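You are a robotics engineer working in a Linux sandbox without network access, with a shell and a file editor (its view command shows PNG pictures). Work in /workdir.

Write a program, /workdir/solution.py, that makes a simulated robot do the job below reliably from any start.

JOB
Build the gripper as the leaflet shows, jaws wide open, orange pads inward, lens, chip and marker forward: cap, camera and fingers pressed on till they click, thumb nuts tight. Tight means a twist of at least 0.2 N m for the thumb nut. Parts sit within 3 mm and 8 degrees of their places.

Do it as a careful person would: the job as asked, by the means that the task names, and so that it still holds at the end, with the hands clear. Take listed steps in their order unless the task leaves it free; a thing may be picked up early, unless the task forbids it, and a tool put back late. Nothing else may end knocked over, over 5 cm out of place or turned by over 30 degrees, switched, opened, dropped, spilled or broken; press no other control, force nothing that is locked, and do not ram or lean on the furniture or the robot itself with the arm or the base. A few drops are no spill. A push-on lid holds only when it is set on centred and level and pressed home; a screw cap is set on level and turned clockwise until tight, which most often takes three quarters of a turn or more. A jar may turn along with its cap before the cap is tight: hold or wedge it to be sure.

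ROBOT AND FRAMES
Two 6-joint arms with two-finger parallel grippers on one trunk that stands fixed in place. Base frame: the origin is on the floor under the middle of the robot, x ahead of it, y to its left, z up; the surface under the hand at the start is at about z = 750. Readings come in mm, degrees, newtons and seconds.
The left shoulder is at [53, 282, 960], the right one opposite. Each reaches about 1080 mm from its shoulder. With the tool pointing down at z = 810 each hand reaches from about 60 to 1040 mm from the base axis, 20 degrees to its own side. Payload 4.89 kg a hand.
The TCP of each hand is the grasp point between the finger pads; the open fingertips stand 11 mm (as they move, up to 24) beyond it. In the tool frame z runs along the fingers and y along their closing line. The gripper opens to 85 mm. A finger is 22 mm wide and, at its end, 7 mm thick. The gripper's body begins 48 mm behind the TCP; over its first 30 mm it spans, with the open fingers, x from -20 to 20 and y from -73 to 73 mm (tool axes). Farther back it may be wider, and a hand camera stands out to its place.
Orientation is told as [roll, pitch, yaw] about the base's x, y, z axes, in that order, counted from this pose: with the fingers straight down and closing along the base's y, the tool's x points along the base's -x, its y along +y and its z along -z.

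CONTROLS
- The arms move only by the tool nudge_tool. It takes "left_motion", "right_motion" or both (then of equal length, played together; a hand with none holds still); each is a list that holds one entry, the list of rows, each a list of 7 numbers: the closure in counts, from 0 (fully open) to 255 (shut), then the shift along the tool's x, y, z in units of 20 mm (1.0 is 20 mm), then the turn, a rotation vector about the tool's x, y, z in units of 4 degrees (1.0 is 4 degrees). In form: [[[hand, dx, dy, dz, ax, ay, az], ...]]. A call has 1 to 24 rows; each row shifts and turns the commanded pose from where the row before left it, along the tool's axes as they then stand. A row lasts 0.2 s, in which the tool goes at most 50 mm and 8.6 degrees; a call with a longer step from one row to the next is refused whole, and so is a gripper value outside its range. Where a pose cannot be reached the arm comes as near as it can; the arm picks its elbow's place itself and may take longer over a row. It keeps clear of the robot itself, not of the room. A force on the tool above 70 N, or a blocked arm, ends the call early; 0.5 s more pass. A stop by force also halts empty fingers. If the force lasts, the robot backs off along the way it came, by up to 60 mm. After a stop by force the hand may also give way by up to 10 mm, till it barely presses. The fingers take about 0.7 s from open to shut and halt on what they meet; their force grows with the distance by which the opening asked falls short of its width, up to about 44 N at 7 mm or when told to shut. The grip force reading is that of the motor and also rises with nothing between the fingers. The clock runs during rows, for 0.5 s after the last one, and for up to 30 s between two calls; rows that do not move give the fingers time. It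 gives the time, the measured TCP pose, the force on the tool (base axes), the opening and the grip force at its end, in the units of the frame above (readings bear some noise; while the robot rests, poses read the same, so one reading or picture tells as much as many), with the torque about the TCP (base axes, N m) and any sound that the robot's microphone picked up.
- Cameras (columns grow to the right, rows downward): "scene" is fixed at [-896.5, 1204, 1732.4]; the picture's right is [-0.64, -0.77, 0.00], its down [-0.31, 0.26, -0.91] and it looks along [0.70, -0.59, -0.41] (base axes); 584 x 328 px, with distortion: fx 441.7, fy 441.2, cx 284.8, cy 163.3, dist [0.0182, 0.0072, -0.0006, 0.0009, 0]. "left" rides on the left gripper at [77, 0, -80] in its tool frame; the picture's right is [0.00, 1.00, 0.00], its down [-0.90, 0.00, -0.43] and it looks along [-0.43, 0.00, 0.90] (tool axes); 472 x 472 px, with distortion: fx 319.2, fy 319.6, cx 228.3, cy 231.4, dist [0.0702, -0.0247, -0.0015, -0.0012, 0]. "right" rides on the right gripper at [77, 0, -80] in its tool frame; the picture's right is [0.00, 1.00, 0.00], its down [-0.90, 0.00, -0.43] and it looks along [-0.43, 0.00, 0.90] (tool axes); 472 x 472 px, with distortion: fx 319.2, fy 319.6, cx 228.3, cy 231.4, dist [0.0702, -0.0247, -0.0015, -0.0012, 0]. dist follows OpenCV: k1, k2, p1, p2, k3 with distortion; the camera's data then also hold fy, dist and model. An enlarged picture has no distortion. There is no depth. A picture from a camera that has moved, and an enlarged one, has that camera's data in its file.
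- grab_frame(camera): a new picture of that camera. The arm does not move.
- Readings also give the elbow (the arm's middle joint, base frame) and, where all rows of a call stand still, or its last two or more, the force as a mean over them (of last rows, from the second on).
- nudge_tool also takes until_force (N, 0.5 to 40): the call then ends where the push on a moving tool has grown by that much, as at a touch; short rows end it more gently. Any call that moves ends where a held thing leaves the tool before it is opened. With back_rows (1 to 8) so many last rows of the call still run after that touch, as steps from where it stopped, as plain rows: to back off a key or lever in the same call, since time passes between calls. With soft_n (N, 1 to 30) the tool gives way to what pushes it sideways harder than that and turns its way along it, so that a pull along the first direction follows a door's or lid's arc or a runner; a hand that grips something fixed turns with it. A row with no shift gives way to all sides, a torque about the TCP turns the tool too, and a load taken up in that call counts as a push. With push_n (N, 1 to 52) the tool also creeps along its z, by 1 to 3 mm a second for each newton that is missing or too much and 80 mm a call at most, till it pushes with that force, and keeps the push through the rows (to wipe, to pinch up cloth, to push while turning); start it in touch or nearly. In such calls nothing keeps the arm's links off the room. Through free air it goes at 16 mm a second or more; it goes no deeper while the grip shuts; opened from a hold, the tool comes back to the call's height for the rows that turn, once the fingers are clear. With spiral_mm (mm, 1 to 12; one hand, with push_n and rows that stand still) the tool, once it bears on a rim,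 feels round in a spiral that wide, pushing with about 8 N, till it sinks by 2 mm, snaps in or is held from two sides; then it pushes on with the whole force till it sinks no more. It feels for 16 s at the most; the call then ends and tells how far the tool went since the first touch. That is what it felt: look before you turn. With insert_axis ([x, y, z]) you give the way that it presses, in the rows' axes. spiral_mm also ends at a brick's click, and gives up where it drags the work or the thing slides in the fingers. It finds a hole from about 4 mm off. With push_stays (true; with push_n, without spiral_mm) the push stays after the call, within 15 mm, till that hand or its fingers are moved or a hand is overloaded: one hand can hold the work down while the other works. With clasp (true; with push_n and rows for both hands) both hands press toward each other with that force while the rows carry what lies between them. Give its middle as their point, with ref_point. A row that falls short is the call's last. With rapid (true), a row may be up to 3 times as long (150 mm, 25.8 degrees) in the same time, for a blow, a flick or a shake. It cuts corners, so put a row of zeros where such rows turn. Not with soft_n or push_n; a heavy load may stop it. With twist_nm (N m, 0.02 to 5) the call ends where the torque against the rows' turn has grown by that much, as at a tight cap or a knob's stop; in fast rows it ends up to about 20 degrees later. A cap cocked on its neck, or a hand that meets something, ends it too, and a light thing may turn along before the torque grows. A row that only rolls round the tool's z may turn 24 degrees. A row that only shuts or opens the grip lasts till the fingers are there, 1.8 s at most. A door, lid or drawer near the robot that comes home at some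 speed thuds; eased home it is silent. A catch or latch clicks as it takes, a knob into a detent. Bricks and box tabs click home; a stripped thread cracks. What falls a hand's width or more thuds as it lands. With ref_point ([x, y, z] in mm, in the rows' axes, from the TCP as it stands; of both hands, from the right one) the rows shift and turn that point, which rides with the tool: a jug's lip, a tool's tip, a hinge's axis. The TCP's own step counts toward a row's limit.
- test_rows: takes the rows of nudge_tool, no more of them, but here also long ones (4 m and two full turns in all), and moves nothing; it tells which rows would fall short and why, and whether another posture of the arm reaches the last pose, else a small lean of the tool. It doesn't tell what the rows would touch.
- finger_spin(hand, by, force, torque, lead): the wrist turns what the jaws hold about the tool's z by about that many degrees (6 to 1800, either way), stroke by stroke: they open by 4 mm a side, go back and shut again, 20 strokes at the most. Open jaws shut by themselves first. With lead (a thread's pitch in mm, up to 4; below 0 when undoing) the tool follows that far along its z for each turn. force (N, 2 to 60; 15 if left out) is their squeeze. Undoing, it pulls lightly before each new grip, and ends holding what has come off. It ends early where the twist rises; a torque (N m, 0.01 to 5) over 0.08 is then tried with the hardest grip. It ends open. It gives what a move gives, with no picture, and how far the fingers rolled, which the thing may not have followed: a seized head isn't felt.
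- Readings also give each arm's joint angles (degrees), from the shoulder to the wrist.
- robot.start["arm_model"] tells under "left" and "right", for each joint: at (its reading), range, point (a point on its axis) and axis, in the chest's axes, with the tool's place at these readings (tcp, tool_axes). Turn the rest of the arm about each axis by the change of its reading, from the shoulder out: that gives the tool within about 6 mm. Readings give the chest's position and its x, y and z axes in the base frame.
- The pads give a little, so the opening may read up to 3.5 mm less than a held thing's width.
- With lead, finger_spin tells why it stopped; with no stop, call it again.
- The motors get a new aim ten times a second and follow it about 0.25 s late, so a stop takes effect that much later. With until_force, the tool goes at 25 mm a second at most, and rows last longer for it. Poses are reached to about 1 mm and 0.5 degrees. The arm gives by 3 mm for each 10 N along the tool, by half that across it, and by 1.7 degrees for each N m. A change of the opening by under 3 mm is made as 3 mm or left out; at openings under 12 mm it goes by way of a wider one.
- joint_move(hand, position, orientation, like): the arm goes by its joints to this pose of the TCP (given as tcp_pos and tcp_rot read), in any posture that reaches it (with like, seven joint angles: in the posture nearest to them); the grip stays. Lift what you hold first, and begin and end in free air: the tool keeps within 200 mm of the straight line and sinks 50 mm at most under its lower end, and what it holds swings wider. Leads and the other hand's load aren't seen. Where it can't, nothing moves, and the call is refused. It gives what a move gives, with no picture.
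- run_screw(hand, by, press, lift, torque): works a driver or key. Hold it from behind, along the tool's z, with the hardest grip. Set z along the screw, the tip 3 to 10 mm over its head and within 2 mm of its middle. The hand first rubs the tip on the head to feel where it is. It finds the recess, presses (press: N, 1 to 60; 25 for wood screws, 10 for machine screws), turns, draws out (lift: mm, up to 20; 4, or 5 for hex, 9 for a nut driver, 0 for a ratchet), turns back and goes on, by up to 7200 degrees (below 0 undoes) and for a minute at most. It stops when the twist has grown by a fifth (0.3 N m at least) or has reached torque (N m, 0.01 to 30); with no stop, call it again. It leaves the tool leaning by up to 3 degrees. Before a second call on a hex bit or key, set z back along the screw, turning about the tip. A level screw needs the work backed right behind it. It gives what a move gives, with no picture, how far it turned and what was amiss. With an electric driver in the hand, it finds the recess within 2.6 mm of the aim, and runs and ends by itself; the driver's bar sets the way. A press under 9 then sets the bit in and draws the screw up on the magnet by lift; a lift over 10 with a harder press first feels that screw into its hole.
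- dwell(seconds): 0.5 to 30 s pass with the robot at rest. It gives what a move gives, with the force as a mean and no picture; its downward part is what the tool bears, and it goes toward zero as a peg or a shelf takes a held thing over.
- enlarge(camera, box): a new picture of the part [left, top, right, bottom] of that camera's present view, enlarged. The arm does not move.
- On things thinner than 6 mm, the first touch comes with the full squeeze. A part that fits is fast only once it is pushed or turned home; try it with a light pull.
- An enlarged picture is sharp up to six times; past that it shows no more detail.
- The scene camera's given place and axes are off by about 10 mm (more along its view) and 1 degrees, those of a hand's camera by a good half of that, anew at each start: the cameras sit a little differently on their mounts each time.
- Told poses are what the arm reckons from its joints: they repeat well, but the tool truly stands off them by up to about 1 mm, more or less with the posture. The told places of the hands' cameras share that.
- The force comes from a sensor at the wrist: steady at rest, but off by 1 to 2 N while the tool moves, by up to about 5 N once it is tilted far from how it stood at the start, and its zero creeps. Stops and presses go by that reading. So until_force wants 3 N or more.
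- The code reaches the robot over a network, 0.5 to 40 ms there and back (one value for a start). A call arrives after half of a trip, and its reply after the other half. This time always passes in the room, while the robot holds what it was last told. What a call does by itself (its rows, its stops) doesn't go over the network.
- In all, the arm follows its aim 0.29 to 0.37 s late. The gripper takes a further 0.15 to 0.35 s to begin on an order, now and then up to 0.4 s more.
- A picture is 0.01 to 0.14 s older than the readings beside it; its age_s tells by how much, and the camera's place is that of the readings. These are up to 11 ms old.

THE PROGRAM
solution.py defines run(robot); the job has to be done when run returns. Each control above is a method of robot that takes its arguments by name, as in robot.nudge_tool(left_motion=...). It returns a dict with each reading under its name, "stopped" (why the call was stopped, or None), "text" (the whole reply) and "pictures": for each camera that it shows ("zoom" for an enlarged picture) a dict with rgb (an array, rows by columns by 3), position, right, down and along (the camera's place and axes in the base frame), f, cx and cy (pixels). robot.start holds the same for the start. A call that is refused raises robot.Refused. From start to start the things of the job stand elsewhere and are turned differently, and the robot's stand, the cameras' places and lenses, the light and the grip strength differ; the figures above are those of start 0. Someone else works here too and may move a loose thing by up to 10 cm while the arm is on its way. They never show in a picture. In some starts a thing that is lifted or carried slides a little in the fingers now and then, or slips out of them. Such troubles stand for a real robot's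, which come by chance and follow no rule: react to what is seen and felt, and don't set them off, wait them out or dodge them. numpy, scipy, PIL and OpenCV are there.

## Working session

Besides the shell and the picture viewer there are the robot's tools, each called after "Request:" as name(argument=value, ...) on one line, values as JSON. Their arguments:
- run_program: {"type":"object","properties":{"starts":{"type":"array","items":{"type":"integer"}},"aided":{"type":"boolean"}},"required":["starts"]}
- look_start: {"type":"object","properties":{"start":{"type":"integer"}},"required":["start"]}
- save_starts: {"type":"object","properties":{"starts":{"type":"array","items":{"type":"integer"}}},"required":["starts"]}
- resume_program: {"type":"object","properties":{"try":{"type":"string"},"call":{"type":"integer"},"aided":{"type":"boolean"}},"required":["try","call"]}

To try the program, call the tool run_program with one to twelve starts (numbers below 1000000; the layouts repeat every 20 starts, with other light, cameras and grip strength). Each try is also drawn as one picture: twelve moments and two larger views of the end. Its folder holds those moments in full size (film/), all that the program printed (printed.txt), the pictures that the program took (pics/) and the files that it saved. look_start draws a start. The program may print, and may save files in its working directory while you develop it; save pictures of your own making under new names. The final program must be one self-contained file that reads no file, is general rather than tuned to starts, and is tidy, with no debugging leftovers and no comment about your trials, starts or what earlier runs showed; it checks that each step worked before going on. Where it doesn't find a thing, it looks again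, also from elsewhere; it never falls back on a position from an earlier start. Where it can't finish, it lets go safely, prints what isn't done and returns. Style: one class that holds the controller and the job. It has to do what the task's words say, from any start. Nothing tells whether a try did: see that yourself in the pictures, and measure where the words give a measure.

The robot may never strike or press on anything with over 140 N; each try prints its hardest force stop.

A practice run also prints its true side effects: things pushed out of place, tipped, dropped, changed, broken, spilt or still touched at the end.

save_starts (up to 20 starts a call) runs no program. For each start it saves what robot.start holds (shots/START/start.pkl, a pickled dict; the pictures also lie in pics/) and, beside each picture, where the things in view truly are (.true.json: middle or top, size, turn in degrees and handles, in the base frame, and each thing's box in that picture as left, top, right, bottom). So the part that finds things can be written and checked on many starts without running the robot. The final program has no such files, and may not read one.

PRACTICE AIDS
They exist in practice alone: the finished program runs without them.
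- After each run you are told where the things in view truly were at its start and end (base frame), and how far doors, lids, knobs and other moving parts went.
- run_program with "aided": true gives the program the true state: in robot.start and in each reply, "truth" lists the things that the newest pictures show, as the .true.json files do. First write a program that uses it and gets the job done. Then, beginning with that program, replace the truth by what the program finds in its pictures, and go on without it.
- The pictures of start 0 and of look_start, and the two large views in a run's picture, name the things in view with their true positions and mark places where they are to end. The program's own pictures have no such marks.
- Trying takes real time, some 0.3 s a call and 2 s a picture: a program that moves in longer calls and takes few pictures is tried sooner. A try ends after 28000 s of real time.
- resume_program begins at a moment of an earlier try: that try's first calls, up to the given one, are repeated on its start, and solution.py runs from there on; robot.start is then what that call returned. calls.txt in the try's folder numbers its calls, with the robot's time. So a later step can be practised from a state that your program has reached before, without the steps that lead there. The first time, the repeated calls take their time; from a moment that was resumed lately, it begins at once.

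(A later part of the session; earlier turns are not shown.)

```bash
cd /workdir && cat src/a_geom.py src/b_parts.py
```

```text
"""Builds the rack-and-pinion gripper of the leaflet with two arms.

Every part has a small solid model. The hand cameras find the parts by fitting the
models' edges and colours to their pictures, and the same models serve to choose
grasps, to keep the hands clear of the room and to check each finished step.
Lengths are in mm and angles in degrees; poses are 4 x 4 matrices.
"""
from functools import lru_cache
from itertools import product
from types import SimpleNamespace as Record

import cv2
import numpy as np
from scipy.optimize import least_squares
from scipy.spatial import ConvexHull
from scipy.spatial.transform import Rotation

UP = np.array([0.0, 0.0, 1.0])


# ------------------------------------------------------------------ poses

def pose(position=(0, 0, 0), turn=None):
    out = np.eye(4)
    out[:3, 3] = position
    if turn is not None:
        out[:3, :3] = turn
    return out


def unit(v):
    v = np.asarray(v, float)
    return v / (np.linalg.norm(v, axis=-1, keepdims=True) + 1e-12)


def dot(a, b):
    return np.sum(a * b, axis=-1)


def turned(axis, degrees):
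    """The pose that turns about an axis: 'x', 'y', 'z' or a vector."""
    x, y, z = np.eye(3)['xyz'.index(axis)] if isinstance(axis, str) else unit(axis)
    cross, angle = np.array([[0, -z, y], [z, 0, -x], [-y, x, 0]]), np.radians(degrees)
    return pose(turn=np.eye(3) + np.sin(angle) * cross + (1 - np.cos(angle)) * cross @ cross)


def aligning(start, end):
    """The least turn that takes one direction to another."""
    start, end = unit(start), unit(end)
    axis = np.cross(start, end)
    if np.linalg.norm(axis) < 1e-6:
        axis = np.cross(start, np.roll(start, 1) + [0.0, 0.0, 1e-9])
    return turned(axis, angle(start, end))


def angle(a, b):
    return np.degrees(np.arccos(np.clip(dot(unit(a), unit(b)), -1, 1)))


def inverse(t):
    return pose(-t[:3, :3].T @ t[:3, 3], t[:3, :3].T)


def apply(t, points):
    return np.asarray(points, float) @ t[:3, :3].T + t[:3, 3]


def rotvec(t):
    return Rotation.from_matrix(t[:3, :3]).as_rotvec()


def nudged(t, step, about=None):
    """A pose after a shift and a turn (radians) in the outer axes, about a point."""
    about = t[:3, 3] if about is None else about
    turn = turned(step[3:], np.degrees(np.linalg.norm(step[3:])))
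    return pose(about + step[:3]) @ turn @ pose(-about) @ t


def change(start, end, point=(0, 0, 0)):
    """The step of nudged() from one pose to another, for a point that rides with them."""
    return np.r_[apply(end, point) - apply(start, point), rotvec(end @ inverse(start))]


def gap(start, end, point=(0, 0, 0)):
    """How far two poses lie apart, in mm and in degrees."""
    step = change(start, end, point)
    return np.linalg.norm(step[:3]), np.degrees(np.linalg.norm(step[3:]))


def lifted(t, height):
    return pose(UP * height) @ t


# ------------------------------------------------------------------ shapes

def solid(corners, colour=None, bevel=0.0):
    """A convex piece of a shape."""
    corners = np.asarray(corners, float)
    hull = ConvexHull(corners)
    _, first, face = np.unique(np.round(hull.equations, 5) + 0.0, axis=0, return_index=True, return_inverse=True)
    normals = hull.equations[:, :3]
    edges = [(*corners[np.delete(hull.simplices[i], k)], normals[i], normals[j])
             for i, neighbours in enumerate(hull.neighbors) for k, j in enumerate(neighbours)
             if i < j and face.flat[i] != face.flat[j]]
    return Record(corners=corners, colour=colour, bevel=bevel, planes=hull.equations[first],
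                  triangles=corners[hull.simplices], normals=normals, edges=edges)


def prism(outline, z0, z1, colour=None, bevel=0.0, at=np.eye(4)):
    return solid(apply(at, [(x, y, z) for x, y in outline for z in (z0, z1)]), colour, bevel)


def box(x0, x1, y0, y1, z0, z1, colour=None, bevel=0.0, at=np.eye(4)):
    return prism([(x0, y0), (x1, y0), (x1, y1), (x0, y1)], z0, z1, colour, bevel, at)


def ring(radius, sides):
    angles = np.arange(sides) * 2 * np.pi / sides
    return radius * np.c_[np.cos(angles), np.sin(angles)]


def rod(radius, z0, z1, colour=None, bevel=0.0, at=np.eye(4)):
    return prism(ring(radius, 36 if radius > 5 else 20), z0, z1, colour, bevel, at)


def peg(radius, z0, z1, colour, at=np.eye(4)):
    """A rod with a tapered end."""
    levels = (radius, z0), (radius, z1 - 1.3), (radius - 1.1, z1)
    return solid(apply(at, [(*p, z) for r, z in levels for p in ring(r, 20)]), colour)


def shape(solids, holes=(), spacing=1.0):
    """A rigid thing, made of solids less holes, with points along its edges and on its faces."""
    pieces = list(solids) + list(holes)
    corners = np.vstack([piece.corners for piece in solids])
    middle = (corners.min(0) + corners.max(0)) / 2
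    form = Record(pieces=pieces, count=len(solids), planes=np.vstack([piece.planes for piece in pieces]),
                  starts=np.cumsum([0] + [len(piece.planes) for piece in pieces[:-1]]), spacing=spacing,
                  corners=corners, middle=middle, radius=np.linalg.norm(corners - middle, axis=1).max())
    form.edges = edge_points(form)
    form.faces = face_points(form)
    return form


def depths(form, points):
    return np.maximum.reduceat(points @ form.planes[:, :3].T + form.planes[:, 3], form.starts, axis=1)


def distance(form, points):
    """At least how far the points lie outside a shape's solids (negative: inside)."""
    return depths(form, points)[:, :form.count].min(1)


def owner(form, points):
    """The number of the last solid that holds each point, or -1."""
    inside = depths(form, points) < 0
    last = (inside[:, :form.count] * np.arange(1, form.count + 1)).max(1) - 1
    return np.where(inside[:, form.count:].any(1), -1, last)


def edge_points(form):
    """Points on the creases of a shape and on the seams between its colours."""
    rows = []
    for number, piece in enumerate(form.pieces):
        for a, b, n1, n2 in piece.edges:
            count = max(1, round(np.linalg.norm(b - a) / form.spacing))
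            rest = np.r_[unit(b - a), n1, n2, piece.bevel, number >= form.count]
            rows.append(np.c_[a + np.outer((np.arange(count) + 0.5) / count, b - a), np.tile(rest, (count, 1))])
    point, tangent, n1, n2, bevel, hole = np.split(np.vstack(rows), [3, 6, 9, 12, 13], axis=1)
    cosine = dot(n1, n2)[:, None]
    off1, off2 = unit(n1 - cosine * n2), unit(n2 - cosine * n1)
    around = np.array([owner(form, point + 0.04 * (i * off1 + j * off2)) for j in (-1, 1) for i in (-1, 1)]).T
    filled = around >= 0
    count = filled.sum(1)
    colours = np.unique([str(piece.colour) for piece in form.pieces], return_inverse=True)[1][around]
    seam = (count == 2) & (np.where(filled, colours, -1).max(1) != np.where(filled, colours, 99).min(1))
    on_first = filled[:, 0] & filled[:, 2] | filled[:, 1] & filled[:, 3]
    flat = np.where(on_first[:, None], n1, n2) * np.where(filled[:, :1], 1, -1)
    odd = np.where(count == 1, filled.argmax(1), filled.argmin(1))
    sense = np.where(count == 1, 1, -1)
    n1 = np.where(seam[:, None], flat, n1 * (sense * np.where(odd % 2 == 0, 1, -1))[:, None])
    n2 = np.where(seam[:, None], flat, n2 * (sense * np.where(odd < 2, 1, -1))[:, None])
    smooth = (cosine[:, 0] > 0.94) & ~seam
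    keep = np.flatnonzero(np.where(smooth, (count == 1) & (hole[:, 0] == 0), (count % 2 == 1) | seam))
    keep = keep[np.sort(np.unique(np.round(point[keep] / (0.3 * form.spacing)), axis=0, return_index=True)[1])]
    return Record(point=point[keep], tangent=tangent[keep], n1=n1[keep], n2=n2[keep], convex=count[keep] == 1,
                  smooth=smooth[keep], bevel=(bevel[:, 0] * ((count == 1) & ~smooth))[keep])


def face_points(form):
    """Points spread over the outside of a shape, with their normals and colours."""
    triangles = np.vstack([piece.triangles for piece in form.pieces[:form.count]])
    normals = np.vstack([piece.normals for piece in form.pieces[:form.count]])
    sides = triangles[:, 1:] - triangles[:, :1]
    areas = np.cumsum(np.linalg.norm(np.cross(sides[:, 0], sides[:, 1]), axis=1)) / 2
    index = np.arange(int(areas[-1] / (2 * form.spacing) ** 2))
    which = np.searchsorted(areas, (index + 0.5) * areas[-1] / len(index))
    shares = np.outer(index, [0.7548777, 0.5698403]) % 1
    shares = np.where(shares.sum(1, keepdims=True) > 1, 1 - shares, shares)
    point, normal = triangles[which, 0] + np.einsum('nk,nki->ni', shares, sides[which]), normals[which]
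    inner = owner(form, point - 0.02 * normal)
    keep = (inner >= 0) & (owner(form, point + 0.02 * normal) < 0)
    colour = np.array([str(piece.colour) for piece in form.pieces])[inner[keep]]
    return Record(point=point[keep], normal=normal[keep], colour=colour)


def hides(form, points, eye):
    """Which of the points a shape hides from the eye, all in its own frame."""
    height = points @ form.planes[:, :3].T + form.planes[:, 3]
    rate = form.planes[:, :3] @ eye + form.planes[:, 3] - height
    crossing = -height / np.where(np.abs(rate) < 1e-9, 1e-9, rate)
    enter = np.maximum.reduceat(np.where(rate <= -1e-9, crossing, 0), form.starts, axis=1).clip(0)
    leave = np.minimum.reduceat(np.where(rate > -1e-9, crossing, 1), form.starts, axis=1).clip(max=1)
    n = form.count
    hit = leave[:, :n] > enter[:, :n] + 1e-4
    for k in range(n, len(form.pieces)):
        hit &= (enter[:, k, None] > enter[:, :n] + 1e-3) | (leave[:, k, None] < leave[:, :n] - 1e-3)
    return hit.any(1)


def thinned(index, limit):
    return index if len(index) <= limit else index[np.linspace(0, len(index) - 1, limit).astype(int)]


def edges_from(form, eye, limit):
    """The edge points that the eye sees, the way across each, and how much it is rounded off."""
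    edges = form.edges
    ray = unit(eye - edges.point)
    face1, face2 = dot(ray, edges.n1), dot(ray, edges.n2)
    outline = edges.convex & (face1 * face2 <= 0)
    index = thinned(np.flatnonzero(outline | (~edges.smooth & (np.minimum(face1, face2) > 0))), limit)
    outward = unit(edges.n1[index] + edges.n2[index])
    seen = ~hides(form, edges.point[index] + 0.1 * outward, eye)
    index, outward = index[seen], outward[seen]
    across = unit(np.cross(edges.tangent[index], ray[index]))
    across *= np.where(dot(across, outward) < 0, -1, 1)[:, None]
    bevel = edges.bevel[index, None]
    axis = edges.point[index] - bevel * outward / dot(outward, edges.n1[index])[:, None]
    points = axis + bevel * np.where(outline[index, None], across, outward)
    return points, across, np.where(outline[index], 0.05, 0.1 + 0.4 * bevel[:, 0])


def faces_from(form, eye, limit):
    """The face points that the eye sees, and their colours."""
    faces = form.faces
    index = thinned(np.flatnonzero(dot(unit(eye - faces.point), faces.normal) > 0.3), limit)
    index = index[~hides(form, faces.point[index] + 0.1 * faces.normal[index], eye)]
    return faces.point[index], faces.colour[index]


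# ------------------------------------------------------------------ the parts
# Each stands on its own origin with z up, as it does in the finished gripper.
# The body's x runs along the racks and its front, with the card holders, faces -y.

HALVES = np.eye(4), turned('z', 180)


def body_shape():
    solids = [rod(68, 0, 14, 'steel'), box(-85, 85, -52, 52, 14, 22, 'grey', 0.4),
              box(-10.6, 10.6, 52, 73.6, 24, 46, 'black', 0.4)]
    for half, side in product(HALVES, (1, -1)):
        solids += [box(21.7, 45, 13.2 * side, 21.7 * side, 22, 46, 'grey', 0.4, half),
                   box(26.3, 85, 29.4 * side, 52 * side, 46, 59, 'grey', 0.4, half),
                   peg(2.5, 59, 66, 'steel', half @ pose((45, 37 * side, 0)))]
    for half in HALVES:
        solids += [box(-85, 85, 21.7, 52, 22, 46, 'grey', 0.4, half), box(45, 85, -21.7, 21.7, 22, 46, 'grey', 0.4, half),
                   box(76, 85, -29.4, 29.4, 46, 59, 'grey', 0.4, half), box(50, 76, -12.4, -9.7, 46, 50, 'grey', 0.4, half),
                   peg(3, 46, 78, 'steel', half @ pose((0, 37, 0)))]
    for holder in pose((-45, 0, 0)), pose((45, 0, 0)):
        solids.append(box(-24.8, 24.8, -60.9, -52, 14, 21.5, 'black', 0.4, holder))
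        for side in 1, -1:
            solids += [box(20.75 * side, 24.8 * side, -60.9, -52, 21.5, 46, 'black', 0.4, holder),
                       box(16.8 * side, 20.75 * side, -60.9, -57.8, 21.5, 46, 'black', 0.4, holder)]
    return shape(solids, [box(-6.45, 6.45, 56.55, 69.45, 27, 46)], 1.5)


def motor_shape():
    outline = [(i * a, j * b) for i, j in product((1, -1), repeat=2) for a, b in ((21, 17.6), (17.6, 21))]
    return shape([prism(outline, 0, 5, 'steel', 0.3), prism(outline, 5, 19, 'black'), prism(outline, 19, 24, 'steel', 0.3),
                  box(-4, 4, -4, 4, 24, 36.5, 'steel', 0.3), peg(3, 36.5, 45, 'steel')])


def roller_shape():
    return shape([rod(7.85, 0, 12.3, 'steel', 0.3)], [rod(3.6, 0, 12.3)], 0.7)


def pinion_shape():
    tooth = [(10, -1.57), (14.6, -1.57), (17.3, -0.5), (17.3, 0.5), (14.6, 1.57), (10, 1.57)]
    teeth = [prism(tooth, 0, 12, 'gold', 0, turned('z', 30 * k)) for k in range(12)]
    return shape([rod(11.6, 0, 12, 'gold')] + teeth, [box(-4.6, 4.6, -4.6, 4.6, 0, 12)])


def rack_shape():
    tooth = [(-2.7, 18.4), (2.7, 18.4), (0.67, 12.8), (-0.67, 12.8)]
    teeth = [prism(tooth, 0, 12, 'beige', 0, pose((7.854 * k - 74.77, 0, 0))) for k in range(8)]
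    return shape([box(-77, 12, 18.4, 28.3, 0, 12, 'beige', 0.4), box(-12, 12, -9, 18.4, 0, 12, 'beige', 0.4),
                  box(-6, 6, -6, 6, 12, 32, 'beige', 1.0)] + teeth)


def cover_shape():
    holes = [rod(radius, 0, 9.8, at=pose((x, 0, 0))) for radius, x in ((3.3, -45), (3.9, 0), (3.3, 45))]
    return shape([box(-60, 60, -14, 14, 0, 9.8, 'black', 0.3)], holes)


def cap_shape():
    return shape([rod(10.5, 0, 7, 'red', 0.3), rod(10.5, 7, 14, 'red', 1.5)], [rod(3.4, 0, 8)], 0.7)


def nut_shape():
    return shape([rod(13.3, 5, 15, 'gold'), rod(9, 0, 5, 'gold')], [rod(3.3, 0, 15)], 0.7)


def camera_shape():
    lens = rod(7, 10, 18, 'black', 0.3, pose((0, 0, 75), turned('x', 90)[:3, :3]))
    return shape([box(-6, 6, -6, 6, 0, 62, 'black', 0.4), box(-17, 17, -10, 10, 62, 88, 'white', 2.2), lens])


def plate(colour):
    outline = [(-17.5, 0), (17.5, 0), (20, 2.5), (20, 54), (-20, 54), (-20, 2.5)]
    return prism(outline, -2, 2, colour, 0.3, turned('x', 90))


def tile_shape():
    return shape([plate('yellow'), box(-16, 16, -2.1, -2, 19, 51, 'white'), box(-12.5, 12.5, -2.2, -2.1, 22.5, 47.5, 'black')])


def card_shape():
    return shape([plate('green'), box(-8, 8, -4.5, -2, 25, 41, 'black'), box(-12, 2, -5, -2, 13, 19, 'steel')])


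def finger_shape():
    outline = [(-11, 21.4), (11, 21.4), (11, 26.8), (1, 52), (-17, 52), (-17, 44)]
    return shape([box(-11, 11, -11, 11, 0, 21.4, 'blue', 0.8), prism(outline, -11, 11, 'blue', 0.8, turned('x', 90)),
                  box(-12, -4, -7, 7, 52, 72, 'blue', 1.0)], [box(-6.5, 6.5, -6.5, 6.5, 0, 21)])


def tip_shape():
    return shape([box(-8.5, 8.5, -11.4, 11.4, 0, 21, 'black', 0.6), box(-8.5, 8.5, -11.2, 11.2, 21, 31, 'black', 2),
                  box(-11, -8.5, -10.6, 10.6, 1.5, 32, 'orange', 0.3), box(-8.5, -3, -10.6, 10.6, 31, 32, 'orange', 0.3)],
                 [box(-4.5, 4.5, -7.5, 7.5, 0, 20)], 0.7)


def jaw_shape():
    """One finger of the robot, from the middle of its pad's end; the pad faces -y."""
    knuckle = [(0, -37.5), (14, -36), (31, -45), (31, -64), (0, -64)]
    return shape([box(-11, 11, 0, 7, -37.5, 0, 'pad', 0.5), box(-7.5, 7.5, 7, 13.5, -37.5, -5, 'black'),
                  solid([(x, y, z) for x in (-15, 15) for y, z in knuckle], 'black')])


def palm_shape():
    """The rest of the hand, with its camera and the wrist, in the tool frame."""
    links = [solid(apply(half, [(x, y, z) for x in (-15, 15) for y, z in ((28, -22), (28, -48), (66, -48))])) for half in HALVES]
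    return shape(links + [box(-20, 20, -73, 73, -90, -48), box(-64, 0, -22, 22, -130, -76), rod(42, -330, -78),
                          box(0, 100, -22, 22, -125, -66)], spacing=6)


def turns(count, flips=False):
    """The poses that leave a part looking the same: turns about z, and maybe the same upside down."""
    return [turned('z', 360 * k / count) @ turned('x', flip) for k in range(count) for flip in ((0, 180) if flips else (0,))]


def leaning(*angles):
    return [(np.sin(a), 0, np.cos(a)) for a in np.radians(angles)]


SIDES = [(1, 0, 0), (-1, 0, 0), (0, 1, 0), (0, -1, 0)]


@lru_cache(None)
def kind(name):
    """A kind of thing: its shape, its symmetries, and which of its ways may point up when it lies about."""
    build, symmetries, rests = {
        'body': (body_shape, turns(1), leaning(0)),
        'motor': (motor_shape, turns(4), leaning(0, 90, 145)),
        'roller': (roller_shape, turns(24, True), leaning(0, 45, 90)),
        'pinion': (pinion_shape, turns(4, True), leaning(0, 30)),
        'rack': (rack_shape, turns(1), leaning(0) + [(0, -1, 0), (0.3, 0.3, -1), (0, 1, 0)]),
        'cover': (cover_shape, turns(2, True), leaning(0) + [(0, 1, 0)]),
        'cap': (cap_shape, turns(24), leaning(0, 40, 90, 140, 180)),
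        'nut': (nut_shape, turns(24), leaning(0, 40, 90, 140, 180)),
        'camera': (camera_shape, turns(1), SIDES[:2] + [(0, 1, 0.25), (0, -1, 0.07)] + leaning(0)),
        'tile': (tile_shape, turns(1), leaning(0) + SIDES[2:]),
        'card': (card_shape, turns(1), leaning(0) + SIDES[2:]),
        'finger': (finger_shape, turns(1), SIDES[2:] + [(1, 0, 0.2), (-1, 0, 0.3)] + leaning(0)),
        'tip': (tip_shape, turns(1), leaning(0, 180, 45, -45) + SIDES + [(0, 1, 1), (0, -1, 1)]),
    }[name]
    form = build()
    centre = pose(UP * form.middle[2])
    return Record(name=name, form=form, symmetries=[centre @ turn @ inverse(centre) for turn in symmetries], rests=unit(rests))
```

```bash
cd /workdir && cat src/c_vision.py src/c_vision2.py
```

```text
# ------------------------------------------------------------------ pictures

MOUNT = pose((77, 0, -80), np.array([[0, 1, 0], [-0.9026, 0, -0.4305], [-0.4305, 0, 0.9026]]).T)


def picture(data, mount, white=None):
    """A hand camera's picture without distortion; mount is the camera's true pose in the tool frame."""
    rgb, f, centre = data['rgb'], data['f'], np.array([data['cx'], data['cy']])
    if 'dist' in data:
        lens, ideal = (np.array([[f, 0, centre[0]], [0, fy, centre[1]], [0, 0, 1]]) for fy in (data['fy'], f))
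        maps = cv2.initUndistortRectifyMap(lens, np.array(data['dist']), None, ideal, rgb.shape[1::-1], cv2.CV_32F)
        rgb = cv2.remap(rgb, *maps, cv2.INTER_CUBIC, borderMode=cv2.BORDER_REPLICATE)
    u, _, vt = np.linalg.svd(np.array([data['right'], data['down'], data['along']]).T)
    tool = pose(data['position'], u @ vt) @ inverse(MOUNT)
    return Record(rgb=rgb, f=f, centre=centre, size=np.array(rgb.shape[1::-1]), tool=tool, pose=tool @ mount, hiders=[],
                  white=white, soft=cv2.GaussianBlur(rgb, (0, 0), 1.0), tone=cv2.GaussianBlur(np.log(rgb.astype(np.float32) + 30), (0, 0), 0.8))


def project(view, points):
    local = (points - view.pose[:3, 3]) @ view.pose[:3, :3]
    return view.centre + view.f * local[..., :2] / np.maximum(local[..., 2:], 1)


def on_level(view, pixels, z):
    """The points at a height that lie behind the pixels."""
    flat = (np.asarray(pixels, float) - view.centre) / view.f
    rays = np.concatenate([flat, np.ones_like(flat[..., :1])], axis=-1) @ view.pose[:3, :3].T
    return view.pose[:3, 3] + rays * (z - view.pose[2, 3]) / rays[..., 2:]


def shows(view, pixels, margin=3):
    return np.all((pixels >= margin) & (pixels <= view.size - 1 - margin), axis=-1)


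def sample(image, pixels):
    pixels = pixels.astype(np.float32)
    return cv2.remap(image, pixels[..., 0], pixels[..., 1], cv2.INTER_LINEAR, borderMode=cv2.BORDER_REPLICATE)


def in_sight(view, points, hiders):
    """Which points are in the picture and behind none of the hiders, each a shape and its place."""
    eye, keep = view.pose[:3, 3], shows(view, project(view, points))
    ray = unit(eye - points)
    for form, place in list(hiders) + view.hiders:
        towards = apply(place, form.middle) - points
        near = keep & (np.linalg.norm(towards - ray * dot(towards, ray).clip(0)[:, None], axis=1) < form.radius)
        if near.any():
            back = inverse(place)
            keep[near] = ~hides(form, apply(back, points[near] + 0.5 * ray[near]), apply(back, eye))
    return keep


def edge_steps(view, form, place, reach, hiders, limit):
    """A shape's edges in a picture, each with the steps in tone within reach (mm) of it."""
    points, across, blur = edges_from(form, apply(inverse(place), view.pose[:3, 3]), limit)
    keep = in_sight(view, apply(place, points), hiders)
    if keep.sum() < 8:
        return None
    points, world = points[keep], apply(place, points[keep])
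    pixels = project(view, world)
    normals = unit(project(view, world + 0.1 * across[keep] @ place[:3, :3].T) - pixels)
    scale = view.f / apply(inverse(view.pose), world)[:, 2]
    half = int(np.ceil(max(reach * np.median(scale), 2))) + 2
    along = np.arange(-half, half + 1)
    line = pixels[:, None] + along[None, :, None] * normals[:, None]
    profile = sum(sample(view.tone, line + k * normals[:, None, ::-1] * [1, -1]) for k in (-1.3, 0, 1.3)) / 3
    slope = np.linalg.norm(profile[:, 2:] - profile[:, :-2], axis=2) / 2
    before, here, after = slope[:, :-2], slope[:, 1:-1], slope[:, 2:]
    peaks = np.where((here > before) & (here >= after) & shows(view, line[:, 2:-2], 1), here, 0)
    best = np.argsort(-peaks, axis=1)[:, :4]
    fraction = 0.5 * (before - after) / np.minimum(before - 2 * here + after, -1e-9)
    strength = np.take_along_axis(peaks, best, 1)
    return Record(view=view, points=points, pixels=pixels, normals=normals, scale=scale, strength=strength,
                  steps=along[2:-2][best] + np.take_along_axis(fraction, best, 1).clip(-0.5, 0.5),
                  clear=strength ** 2 / (strength ** 2 + 0.025 ** 2), blur=np.hypot(0.5 / scale, blur[keep]),
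                  ways=np.c_[normals, -dot(normals, pixels - view.centre) / view.f] @ view.pose[:3, :3].T)


def matches(edges, world, width):
    """Misfits (mm) of the edge points, moved to world, to their likeliest steps, and how good these are."""
    moved = dot(project(edges.view, world) - edges.pixels, edges.normals)
    misfit = (edges.steps - moved[:, None]) / edges.scale[:, None]
    fitness = edges.clear * np.exp(-0.5 * misfit ** 2 / (width ** 2 + edges.blur[:, None] ** 2))
    best = np.arange(len(misfit)), (fitness * edges.strength ** 0.3).argmax(1)
    return misfit[best], fitness[best]


def refine(views, form, place, widths, hiders=(), trust=(30, 30), play=0.2, limit=400, frame=np.eye(4)):
    """Fits a shape's edges to pictures, in rounds that allow the given misfits (mm).

    trust is how far the first place may be off (mm and degrees, or six such along the
    axes of frame), play how far each camera's place may be. The score runs from 0 to 1.
    """
    spread = np.repeat(trust, 6 // len(trust)) * np.repeat([1, np.pi / 180], 3)
    axes = np.kron(np.eye(2), frame[:3, :3])
    prior = np.diag(np.full(6 + 3 * len(views), play ** -2.0))
    prior[:6, :6] = axes @ np.diag(spread ** -2.0) @ axes.T
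    first, shifts, found = place, np.zeros((len(views), 3)), []
    for width in widths:
        found = [(i, edge_steps(view, form, place, 2 * width + 0.7, hiders, limit)) for i, view in enumerate(views)]
        found = [(i, edges) for i, edges in found if edges]
        for _ in range(3):
            middle = apply(place, form.middle)
            normal, pull = prior.copy(), -prior @ np.r_[change(first, place, form.middle), shifts.ravel()]
            for i, edges in found:
                world = apply(place, edges.points)
                misfit, fitness = matches(edges, world + shifts[i], width)
                weight = 25 / len(world) * fitness / (width ** 2 + edges.blur ** 2)
                slopes = np.c_[edges.ways, np.cross(world - middle, edges.ways), edges.ways]
                index = np.r_[0:6, 6 + 3 * i:9 + 3 * i]
                normal[np.ix_(index, index)] += slopes.T @ (slopes * weight[:, None])
                pull[index] += slopes.T @ (weight * misfit)
            step = np.linalg.solve(normal, pull)
            place, shifts = nudged(place, step[:6], middle), shifts + step[6:].reshape(-1, 3)
    fitness = [matches(edges, apply(place, edges.points) + shifts[i], 0.25)[1] for i, edges in found]
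    return Record(place=place, score=np.concatenate(fitness).mean() if fitness else 0.0)


# ------------------------------------------------------------------ finding things

TABLE = 750.0
CELL = 0.75

# A colour: log(R / G) and log(B / G) against the table, how far these vary, and the range of log brightness.
PALETTE = {
    'red': (0.79, -0.02, 0.22, 0.15, -2.0, 0.5), 'orange': (0.58, -0.65, 0.18, 0.2, -2.0, 0.5),
    'gold': (0.1, -0.58, 0.12, 0.2, -1.8, 0.6), 'yellow': (0.14, -0.78, 0.12, 0.25, -1.8, 0.3),
    'green': (-0.44, -0.2, 0.18, 0.12, -2.5, 0.0), 'blue': (-0.4, 0.53, 0.16, 0.15, -2.0, 0.0),
    'black': (-0.06, 0.07, 0.1, 0.1, -4.0, -1.05), 'grey': (-0.07, 0.09, 0.045, 0.045, -1.8, -0.2),
    'steel': (-0.05, 0.05, 0.05, 0.045, -1.0, 0.6), 'beige': (-0.01, -0.07, 0.045, 0.04, -1.3, 0.3),
    'white': (-0.02, -0.01, 0.06, 0.07, -0.9, 0.4), 'mat': (-0.13, 0.1, 0.04, 0.05, -1.05, -0.4),
    'table': (0.0, 0.0, 0.035, 0.035, -0.35, 0.3)}


def table_colour(views):
    """The log colour of the table, which makes up most of what is bright in the pictures."""
    logs = np.log(np.vstack([cv2.blur(view.rgb, (5, 5))[::6, ::6].reshape(-1, 3) for view in views]) + 8.0)
    return np.median(logs[logs.mean(1) > np.percentile(logs.mean(1), 85) - 0.15], axis=0)


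def likeness(rgb, white, colour):
    """How well pixels agree with a colour of the palette, from 0 to 1."""
    red, blue, red_spread, blue_spread, darkest, lightest = PALETTE[colour]
    r, g, b = np.moveaxis(np.log(rgb + np.float32(8)) - white.astype(np.float32), -1, 0)
    light = (r + g + b) / 3
    return np.exp(-0.5 * (((r - g - red) / red_spread) ** 2 + ((b - g - blue) / blue_spread) ** 2
                          + ((light - light.clip(darkest, lightest)) / 0.12) ** 2))


def colour_score(views, form, place, hiders=()):
    """How well the pictures show a shape's colours at a place."""
    scores = [np.zeros(1)]
    for view in views:
        points, colours = faces_from(form, apply(inverse(place), view.pose[:3, 3]), 200)
        world = apply(place, points)
        keep = in_sight(view, world, hiders)
        if keep.any():
            rgb = sample(view.soft, project(view, world[keep])[None])[0]
            scores += [likeness(rgb[colours[keep] == colour], view.white, colour) for colour in set(colours[keep])]
    return np.concatenate(scores).mean()


def ground_plan(view, middle, half):
    """A picture laid out on a level square, as maps of its edges, by direction, and of its colours."""
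    axis = np.arange(-half, half, CELL)
    x, y = np.meshgrid(middle[0] + axis, middle[1] + axis)
    pixels = project(view, np.stack([x, y, np.full_like(x, middle[2])], axis=-1))
    shown = shows(view, pixels)
    tone = cv2.GaussianBlur(sample(view.tone, pixels), (0, 0), 0.7)
    along_x, along_y = (cv2.Sobel(tone, cv2.CV_32F, *order) / 8 for order in ((1, 0), (0, 1)))
    cosine, sine = dot(along_x, along_x) - dot(along_y, along_y), 2 * dot(along_x, along_y)
    power = np.hypot(cosine, sine)
    maps = {k: shown * (cosine * np.cos(k * np.pi / 4) + sine * np.sin(k * np.pi / 4)).clip(0) ** 2 / (power ** 2 + 0.04 ** 4)
            for k in range(8)}
    rgb = sample(view.soft, pixels)
    maps.update({colour: shown * likeness(rgb, view.white, colour) for colour in PALETTE})
    return Record(view=view, corner=np.array([x[0, 0], y[0, 0], middle[2]]), stacks={},
                  maps={key: np.uint8(255 * layer) for key, layer in maps.items()})


@lru_cache(None)
def templates(name):
    """For each way of lying: the part's edges and colours as seen from above, in all turns."""
    part, out = kind(name), []
    form = part.form
    stride = int(np.clip(round(form.radius / 10), 2, 6))
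    for up in part.rests:
        lying = aligning(up, UP)
        eye = form.middle + 300 * up
        (edge, across, _), (face, colours) = edges_from(form, eye, 4000), faces_from(form, eye, 1000)
        centre = np.r_[apply(lying, face).mean(0)[:2], apply(lying, form.corners)[:, 2].min()]
        lying = pose(-centre) @ lying
        key = colours[np.linalg.norm(apply(lying, face)[:, :2], axis=1).argmin()]
        some_edges, some_faces = thinned(np.arange(len(edge)), 64), thinned(np.arange(len(face)), 32)
        period = 360 / sum(angle(same[:3, :3] @ up, up) < 1 for same in part.symmetries)
        count = int(np.ceil(np.radians(period) * form.radius / (1.2 * stride * CELL)))
        poses = [turned('z', period * k / count) @ lying for k in range(count)]
        points = np.array([apply(turn, np.vstack([edge[some_edges], face[some_faces]])) for turn in poses])
        ways = np.array([across[some_edges] @ turn[:3, :3].T for turn in poses])
        layers = np.c_[np.round(np.arctan2(ways[..., 1], ways[..., 0]) * 8 / np.pi).astype(int) % 8,
                       np.tile([8 + list(PALETTE).index(colour) for colour in colours[some_faces]], (count, 1))]
        out.append(Record(poses=poses, points=points, layers=layers, edges=len(some_edges), key=key, stride=stride))
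    return out


def guesses(plan, name, within=np.inf, count=4):
    """Likely places of a kind of part in a ground plan, no farther than so much from its middle, with scores."""
    out, margin = [], 40
    for template in templates(name):
        stride, step = template.stride, template.stride * CELL
        if stride not in plan.stacks:
            spread = np.ones((stride + 1 | 1,) * 2, np.uint8)
            layers = [layer if key in PALETTE else cv2.dilate(layer, spread) for key, layer in plan.maps.items()]
            plan.stacks[stride] = np.pad(np.array(layers)[:, ::stride, ::stride], [(0, 0)] + [(margin, margin)] * 2)
        stack = plan.stacks[stride]
        size = stack.shape[1]
        near = np.ones((int(14 / step) | 1,) * 2, np.uint8)
        cells = np.argwhere(cv2.dilate(stack[list(plan.maps).index(template.key)], near) > 130)[:, ::-1]
        cells = cells[np.linalg.norm(cells - size / 2, axis=1) * step < within]
        if not len(cells):
            continue
        eye, heights = plan.view.pose[:3, 3], template.points[0, :, 2] + TABLE + 4
        spots = plan.corner[:2] + (cells - margin) * step
        growth = (eye[2] - plan.corner[2]) / (eye[2] - heights)
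        parallax = np.round((spots - eye[:2])[:, None] * (growth[:, None] - 1) / step).astype(np.int32)
        starts = ((cells[:, None] + parallax) @ [1, size]).astype(np.int32)
        offsets = np.round(template.points[..., :2] * growth[:, None] / step).astype(int) @ [1, size] + template.layers * size ** 2
        scores = np.zeros((len(offsets), len(cells)))
        for k, offset in enumerate(offsets.astype(np.int32)):
            n = template.edges
            colour = stack.take(starts[:, n:] + offset[n:], mode='clip').mean(1) / 255
            fair = np.flatnonzero(colour > 0.3)
            scores[k, fair] = np.sqrt(colour[fair]) * stack.take(starts[fair, :n] + offset[:n], mode='clip').mean(1) / 255
        for _ in range(count):
            k, best = np.unravel_index(scores.argmax(), scores.shape)
            if scores[k, best] > 0.2:
                out.append((scores[k, best], pose((*spots[best], TABLE + 4)) @ template.poses[k]))
            alike = np.linalg.norm(template.points[..., :2] - template.points[k, :, :2], axis=2).mean(1) < 0.25 * kind(name).form.radius
            scores[np.ix_(alike, np.linalg.norm(spots - spots[best], axis=1) < 10)] = 0
    return sorted(out, key=lambda guess: -guess[0])
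```

```bash
cd /workdir && cat src/d_robot.py dev/build.py dev/rec.py dev/h_survey.py dev/replay.py dev/tools.py dev/s1.py dev/c1.py
```

```text
# ------------------------------------------------------------------ the robot

HANDS = 'left', 'right'
DOWN = np.diag([-1.0, 1.0, -1.0])


def fingertips(width):
    """How far the fingertips stand beyond the TCP at an opening."""
    return np.sqrt(57.5 ** 2 - (width / 2 - 5.7) ** 2) - 33


def upright(position, yaw):
    """A tool pose with the fingers straight down; at yaw 0 the camera is on the robot's side."""
    return pose(position) @ turned('z', yaw) @ pose(turn=DOWN)


class Assembler:
    def __init__(self, robot):
        self.robot, self.reply = robot, robot.start
        self.jaw, self.palm = jaw_shape(), palm_shape()
        self.arms = {hand: self.arm_from(robot.start, hand) for hand in HANDS}
        for hand, arm in self.arms.items():
            arm.aim = picture(robot.start['pictures'][hand], MOUNT).tool
            arm.bias = np.array(robot.start[hand + '_tcp_pos']) - arm.aim[:3, 3]

    # -------------------------------------------------------------- moving

    @staticmethod
    def arm_from(start, hand):
        """An arm's measures, and what is known of the pose that it has been told to hold."""
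        model = start['arm_model'][hand]
        points = np.array(model['point']) @ np.array(start['chest axes']) + start['chest position']
        across = np.array(model['axis'][1])
        flat = points - np.outer(points @ across, across)
        return Record(base=np.r_[points[0, :2], points[1, 2]], offset=(points[6] - points[0]) @ across,
                      span=np.linalg.norm(flat[3] - flat[1]) + np.linalg.norm(flat[4] - flat[3]),
                      doubt=np.diag([0.3] * 3 + [0.003] * 3) ** 2, mount=MOUNT, grip=0, load=None)

    def wrist(self, hand, position, pointing):
        """The way that the tool's x has in the middle of the last joint's range, and the reach to spare."""
        arm = self.arms[hand]
        centre = position - 242 * pointing - arm.base
        bearing = np.arctan2(centre[1], centre[0]) - np.arcsin(np.clip(arm.offset / np.hypot(*centre[:2]), -1, 1))
        across = np.array([-np.sin(bearing), np.cos(bearing), 0])
        axis = unit(np.cross(pointing, across))
        return -axis, arm.span - np.linalg.norm(centre - arm.offset * across - 100 * axis)

    def posture(self, hand, tool):
        """The last joint's angle at a tool pose, and the reach to spare."""
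        middle, spare = self.wrist(hand, tool[:3, 3], tool[:3, 2])
        return np.degrees(np.arctan2(-middle @ tool[:3, 1], middle @ tool[:3, 0])), spare

    def reaches(self, hand, tool):
        roll, spare = self.posture(hand, tool)
        return abs(roll) < 168 and spare > 12

    def between(self, hand, start, end, share):
        """A pose on the straight way between two, with the last joint kept within its range."""
        position = start[:3, 3] + share * (end[:3, 3] - start[:3, 3])
        pointing = unit(start[:3, 2] + share * (end[:3, 2] - start[:3, 2]))
        if gap(start, end)[1] < 8:
            return nudged(start, share * change(start, end))
        roll = (1 - share) * self.posture(hand, start)[0] + share * self.posture(hand, end)[0]
        middle = self.wrist(hand, position, pointing)[0]
        return pose(position, np.c_[middle, np.cross(pointing, middle), pointing]) @ turned('z', roll)

    def way(self, hand, goals, pace):
        """The poses, row by row, that lead through the goals at a pace in mm a row."""
        poses = [self.arms[hand].aim]
        for goal in goals:
            start = poses[-1]
            probes = [self.between(hand, start, goal, share) for share in np.linspace(0, 1, 9)]
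            length, turn = 8 * np.max([gap(a, b) for a, b in zip(probes, probes[1:])], axis=0)
            count = int(np.ceil(max(length / pace, turn / 8, 1e-3)))
            poses += [self.between(hand, start, goal, k / count) for k in range(1, count + 1)]
        return poses[1:]

    def move(self, hand, *goals, pace=45, rest=1, **options):
        """Goes through the goals in straight lines; False if the move was stopped."""
        poses = self.way(hand, goals, pace)
        poses += poses[-1:] * rest
        return all(self.play(hand, poses[k:k + 24], **options) for k in range(0, len(poses), 24))

    def play(self, hand, poses, **options):
        """One call of rows. Rows move the commanded pose, so that pose is tracked from them and the readings."""
        arm = self.arms[hand]
        steps = [inverse(a) @ b for a, b in zip([arm.aim] + poses, poses)]
        rows = [[arm.grip, *(step[:3, 3] / 20).tolist(), *(np.degrees(rotvec(step)) / 4).tolist()] for step in steps]
        self.reply = self.robot.nudge_tool(**{hand + '_motion': [rows]}, **options)
        carry = np.eye(6)
        carry[:3, 3:] = np.cross(np.eye(3), poses[-1][:3, 3] - arm.aim[:3, 3]).T
        arm.aim, arm.doubt = poses[-1], carry @ arm.doubt @ carry.T + np.diag([0.03] * 3 + [1e-4] * 3) ** 2
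        off, turn = gap(arm.aim, self.tool(hand))
        arrived = not self.reply['stopped'] and off < 4 and turn < 2
        self.track(hand, anew=not arrived or 'push_n' in options)
        return arrived

    def tool(self, hand):
        turn = Rotation.from_euler('xyz', self.reply[hand + '_tcp_rot'], degrees=True).as_matrix()
        return pose(self.reply[hand + '_tcp_pos'] - self.arms[hand].bias, turn @ DOWN)

    def track(self, hand, anew):
        arm, noise = self.arms[hand], np.diag([0.45] * 3 + [0.003] * 3) ** 2
        if anew:
            arm.aim, arm.doubt = self.tool(hand), 4 * noise
        else:
            gain = arm.doubt @ np.linalg.inv(arm.doubt + noise)
            arm.aim, arm.doubt = nudged(arm.aim, gain @ change(arm.aim, self.tool(hand))), arm.doubt - gain @ arm.doubt

    def width(self, hand):
        return self.reply[hand + '_gripper_width']

    def set_jaws(self, hand, width):
        arm = self.arms[hand]
        arm.grip = int(np.clip(round(3 * (85.1 - width)), 0, 255))
        self.play(hand, [arm.aim])

    def jaws(self, tool, width):
        """The robot's two fingers, each as a shape and its place."""
        return [(self.jaw, tool @ half @ pose((0, width / 2, fingertips(width)))) for half in HALVES]

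    # -------------------------------------------------------------- looking

    def look(self, hand, point=None, radius=None):
        """A picture from where the hand is: all of it, or enlarged round a point."""
        arm = self.arms[hand]
        if point is None:
            data = self.robot.grab_frame(camera=hand)['pictures'][hand]
        else:
            whole = self.robot.start['pictures'][hand]
            local = apply(inverse(self.tool(hand) @ arm.mount), point)
            size = whole['rgb'].shape[0]
            half = np.clip(whole['f'] * radius * np.linalg.norm(local) / local[2] ** 2, size / 12, size / 2)
            middle = np.clip([whole['cx'], whole['cy']] + whole['f'] * local[:2] / local[2], half, size - half)
            data = self.robot.enlarge(camera=hand, box=np.r_[middle - half, middle + half].tolist())['pictures']['zoom']
        view = picture(data, arm.mount)
        view.hand, view.hiders = hand, self.jaws(view.tool, self.width(hand))
        arm.bias += 0.2 * (self.tool(hand)[:3, 3] - view.tool[:3, 3])
        return view

import sys,glob
src=''.join(open(f).read() for f in sorted(glob.glob('/workdir/src/*.py')))
open('/workdir/dev/sol.py','w').write(src)
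for h in sys.argv[1:]: src+='\n\n'+open('/workdir/dev/'+h+'.py').read()
open('/workdir/solution.py','w').write(src)
compile(src,'solution.py','exec')
import pickle, time
class Rec:
    """records all replies (pictures as JPEG-free png bytes) for offline replay"""
    def __init__(s,robot):
        s._r=robot; s.start=robot.start; s.Refused=robot.Refused; s.f=open('calls.pkl','wb'); s.n=0; s.tag=None; s.truth=robot.start.get('truth'); s._put('start',{},robot.start)
    def _put(s,name,kw,r):
        r=dict(r); pics={}
        for k,p in (r.get('pictures') or {}).items():
            p=dict(p); p['rgb']=cv2.imencode('.png',p['rgb'])[1]; pics[k]=p
        r['pictures']=pics; pickle.dump((name,kw,r,s.tag),s.f); s.f.flush()
    def __getattr__(s,name):
        def f(**kw):
            r=getattr(s._r,name)(**kw); s.n+=1; s._put(name,kw,r)
            if r.get('truth') is not None: s.truth=r['truth']
            return r
        return f
LOG=open('log.txt','w')
np.set_printoptions(precision=2,suppress=True,linewidth=200)
def log(*a): print(*a,file=LOG,flush=True)
def aimed(A,hand,target,dist,yaw,tilt,roll=0):
    T=upright((0,0,0),yaw)@turned('y',tilt)@turned('x',roll)
    C=T@MOUNT
    return pose(np.array(target)-C[:3,2]*dist-C[:3,3])@T
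def run(robot):
    R=Rec(robot); A=Assembler(R)
    def go(h,T,**k):
        if not A.reaches(h,T): log('unreach',h,T[:3,3],A.posture(h,T)); return False
        ok=A.move(h,T,**k); log(h,ok,change(T,A.tool(h))*[1,1,1,57.3,57.3,57.3],np.round(A.posture(h,A.tool(h)),1),A.reply[h+'_joint angles'][6]); return ok
    body=[t for t in robot.start['truth'] if t['name']=='gripper body']
    for h,s in (('right',-1),('left',1)): go(h,upright((500,s*520,1130),s*90))
    for h,s,cells in (('left',1,[(500,450),(740,450),(740,225),(740,0),(500,0),(500,225)]),('right',-1,[(500,-450),(740,-450),(740,-225),(500,-225)])):
        for x,y in cells:
            T=upright((0,0,0),s*90)@turned('y',13); C=T@MOUNT
            T=pose(np.array([x,y,1230])-C[:3,3])@T
            if not go(h,T): continue
            R.tag=('wide',x,y); A.look(h)
            body+=[t for t in R.truth if t['name']=='gripper body']
            R.tag=('cell',x,y); v=A.look(h,(x,y,760),165); log('   settle',change(T,v.tool)*[1,1,1,57.3,57.3,57.3],A.arms[h].bias)
            R.tag=('near',x,y); A.look(h,(1240-x,y,760),150)
        go(h,upright((500,s*520,1130),s*90))
    c=np.array(body[-1]['centre'])
    for h,s in (('left',1),('right',-1)):
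        go(h,upright((c[0],c[1]+s*100,1080),s*60))
        for yaw,tilt,dist in ((130,0,230),(60,22,230),(0,0,200),(-50,-15,260),(10,-18,230),(90,10,230)):
            T=aimed(A,h,c,dist,s*yaw,tilt)
            if not go(h,T): continue
            R.tag=('body',h); v=A.look(h,c,100); log('   settle',change(T,v.tool)*[1,1,1,57.3,57.3,57.3],A.arms[h].bias)
        go(h,upright((430,s*150,960),0))
        for w in (60,30,10):
            A.set_jaws(h,w); R.tag=('pads',h,A.width(h)); A.look(h,apply(A.tool(h),(0,0,8)),w/2+25)
        A.set_jaws(h,85)
        go(h,upright((500,s*520,1130),s*90))
import sys,pickle,glob,numpy as np,cv2
sys.path.insert(0,'/workdir/dev')
from sm import sm,gam
np.set_printoptions(precision=2,suppress=True,linewidth=200)
def calls(run,decode=True):
    if not run.startswith('runs'): run=sorted(glob.glob('/workdir/runs/*'+run))[-1]
    out=[]
    with open(run+'/calls.pkl','rb') as f:
        while True:
            try: c=pickle.load(f)
            except Exception: break
            if decode:
                for p in c[2]['pictures'].values(): p['rgb']=cv2.imdecode(p['rgb'],1)
            out.append(c)
    return out
def pics(C,kind): return [(c[3],list(c[2]['pictures'].values())[0],c[2].get('truth')) for c in C if c[3] and c[3][0]==kind and c[0] in('enlarge','grab_frame')]
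from replay import *
import sol
from sol import *
from scipy.spatial import cKDTree
DEG=np.array([1,1,1,57.3,57.3,57.3])
def overlay(view,items,hiders=(),up=2,g=0.7):
    im=cv2.resize(gam(view.rgb,g).astype(np.uint8),None,fx=up,fy=up,interpolation=cv2.INTER_CUBIC)
    for n,(form,place) in enumerate(items):
        e=edge_steps(view,form,place,1,hiders,3000)
        if e:
            for u,v in e.pixels: cv2.circle(im,(int(((u+.5)*up-.5)*16),int(((v+.5)*up-.5)*16)),14,[(255,0,0),(0,255,0),(255,0,255),(0,255,255)][n%4],-1,cv2.LINE_AA,4)
    return im
def NS(P): return Record(**P)
def dimfit(groups,make,P,widths,fixed=(),play=0.2,limit=600,hold=1e-2):
    """groups: [views, place, (hiders)]; per-view shifts; fits params"""
    names=[k for k in P if k not in fixed]; P=dict(P); nP=len(names)
    shifts=[np.zeros((len(G[0]),3)) for G in groups]
    for width in widths:
        sh=make(NS(P)); pcs=sh.pieces; rows=[]
        for k,s in enumerate(pcs):
            for a,b,_,_ in s.edges:
                ia=np.argmin(np.linalg.norm(s.corners-a,axis=1)); ib=np.argmin(np.linalg.norm(s.corners-b,axis=1)); n=max(1,round(np.linalg.norm(b-a)/sh.spacing))
                for t in (np.arange(n)+.5)/n: rows.append((k,ia,ib,t,*(a+(b-a)*t)))
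        rows=np.array(rows); off=np.cumsum([0]+[len(s.corners) for s in pcs]); rows=rows[cKDTree(rows[:,4:]).query(sh.edges.point)[1]]
        A=(off[rows[:,0].astype(int)]+rows[:,1]).astype(int);B=(off[rows[:,0].astype(int)]+rows[:,2]).astype(int);t=rows[:,3:4]
        C0=np.vstack([s.corners for s in pcs]); D=[]
        k1,k2=sol.edge_points,sol.face_points; sol.edge_points=sol.face_points=lambda f:None
        for k in names:
            dC=(np.vstack([s.corners for s in make(NS({**P,k:P[k]+0.01})).pieces])-C0)/0.01; D.append(dC[A]*(1-t)+dC[B]*t)
        sol.edge_points,sol.face_points=k1,k2
        D=np.array(D).reshape(nP,len(A),3); tree=cKDTree(sh.edges.point)
        HP=np.eye(nP)*.3; gP=np.zeros(nP); back=[]; sc=[]; info=np.zeros(nP)
        for G,S in zip(groups,shifts):
            place=G[1]; c=apply(place,sh.middle); n=nP+6+3*len(G[0]); H=np.zeros((n,n)); g=np.zeros(n)
            for i,v in enumerate(G[0]):
                e=edge_steps(v,sh,place,2*width+.7,G[2] if len(G)>2 else (),limit)
                if not e: continue
                X=apply(place,e.points); r,w=matches(e,X+S[i],width); sc.append(matches(e,X+S[i],.25)[1].mean()); d=e.ways
                J=np.c_[np.einsum('kni,ni->nk',D[:,tree.query(e.points)[1]],d@place[:3,:3]),d,np.cross(X-c,d),d]
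                w=w/(width**2+e.blur**2)*25/len(w); ix=np.r_[0:nP+6,nP+6+3*i:nP+9+3*i]
                H[np.ix_(ix,ix)]+=J.T@(J*w[:,None]); g[ix]+=J.T@(w*r)
            pr=np.r_[np.zeros(nP),np.array([1,1,1,100,100,100])*hold,np.full(3*len(G[0]),play**-2.)]; H+=np.diag(pr); g[nP+6:]-=S.ravel()/play**2
            K=np.linalg.solve(H[nP:,nP:],np.c_[H[nP:,:nP],g[nP:]]); R=H[:nP,:nP]-H[:nP,nP:]@K[:,:-1]; HP+=R; gP+=g[:nP]-H[:nP,nP:]@K[:,-1]; back.append((K,c)); info+=np.diag(R)
        s=np.linalg.solve(HP,gP)
        for i,k in enumerate(names): P[k]+=s[i]
        for G,S,(K,c) in zip(groups,shifts,back):
            q=K[:,-1]-K[:,:-1]@s; G[1]=nudged(G[1],q[:6],c); S+=q[6:].reshape(-1,3)
    print('score %.2f'%np.mean(sc),' '.join('%s=%.2f%s'%(k,P[k],'?' if info[i]<3 else '') for i,k in enumerate(names)))
    return P
def body_truth(C):
    for c in C:
        for t in c[2].get('truth') or []:
            if t['name']=='gripper body': return pose(t['centre'],turned('z',t['yaw'])[:3,:3])@pose((0,-3,-39))
def with_jaws(v,w,jaw): v.hiders=[(jaw,v.tool@h@pose((0,w/2,fingertips(w)))) for h in HALVES]; return v
def handeye(tools,seen,place,w=(.4,.08)):
    def res(x):
        X=nudged(MOUNT,x[:6]); B=nudged(place,x[6:])
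        return np.concatenate([change(B,T@X@c,(0,0,50))*DEG/np.repeat(w,3) for T,c in zip(tools,seen)])
    s=least_squares(res,np.zeros(12),x_scale=np.tile(1/DEG,2)); return nudged(MOUNT,s.x[:6]),nudged(place,s.x[6:]),s.fun.reshape(-1,6)*np.repeat(w,3)
from tools import *
import time
cal=pickle.load(open('dev/cal.pkl','rb'))
NAMES={'gear motor':'motor','pinion gear':'pinion','gear rack':'rack','guide roller':'roller','cover strip':'cover','rubber fingertip':'tip','marker tile':'tile','driver card':'card','shaft cap':'cap','thumb nut':'nut','gripper body':'body','gripper finger':'finger','wrist camera':'camera'}
def load(k):
    C=calls(f'start{k}'); V={}; T={}
    for kd in ('cell','near','wide'):
        V[kd]=[]
        for t,p,tr in pics(C,kd):
            h='left' if t[2]>=0 else 'right'; v=picture(p,cal[k,h][0]); v.hand=h; v.xy=t[1:]; V[kd].append(with_jaws(v,85,JAW))
            for o in tr: T[o['name'],tuple(o['centre'])]=o
    for h in HANDS:
        w=table_colour([v for v in V['cell'] if v.hand==h])
        for v in sum(V.values(),[]):
            if v.hand==h: v.white=w
    return C,V,list(T.values())
JAW=jaw_shape()
if __name__=='__main__':
  for k in map(int,sys.argv[1:]):
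    C,V,T=load(k); t0=time.time(); plans=[ground_plan(v,(*v.xy,765),175) for v in V['cell']]; print(k,'plans %.1f'%(time.time()-t0),len(T))
    for full,n in NAMES.items():
        t0=time.time(); G=sorted([g for p in plans for g in guesses(p,n)],key=lambda g:-g[0]); f=kind(n).form
        tr=[np.array(o['centre']) for o in T if o['name']==full]
        lab=[next((i for i,c in enumerate(tr) if np.linalg.norm((apply(g[1],f.middle)-c)[:2])<8),-1) for g in G]
        print('  %-7s %.1fs'%(n,time.time()-t0),'true',[('%.2f'%G[lab.index(i)][0],lab.index(i)) if i in lab else None for i in range(len(tr))],'false %.2f'%(G[lab.index(-1)][0] if -1 in lab else 0),len(G))
from tools import *
import time
body,jaw=body_shape(),jaw_shape(); out={}
for k in range(100,120):
    C=calls(f'start{k}'); B=body_truth(C)
    for h in HANDS:
        V=[with_jaws(picture(p,MOUNT),85,jaw) for t,p,_ in pics(C,'body') if t[1]==h]; X=MOUNT; P=B; t0=time.time()
        for widths in ((5,4,3,2,1,.5),(1.5,.8,.4,.2,.15)):
            for v in V: v.pose=v.tool@X
            F=[refine([v],body,P,widths,play=.001,limit=1500) for v in V]
            X,P,r=handeye([v.tool for v in V],[inverse(v.pose)@f.place for v,f in zip(V,F)],P)
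        out[k,h]=(X,P)
        print(k,h[0],change(MOUNT,X)*DEG,'body',P[:3,3],'rms',np.sqrt((r[:,:3]**2).mean()).round(2),np.sqrt((r[:,3:]**2).mean()).round(2),'sc %.2f'%min(f.score for f in F),'%.1f'%(time.time()-t0))
pickle.dump(out,open('dev/cal.pkl','wb'))
```

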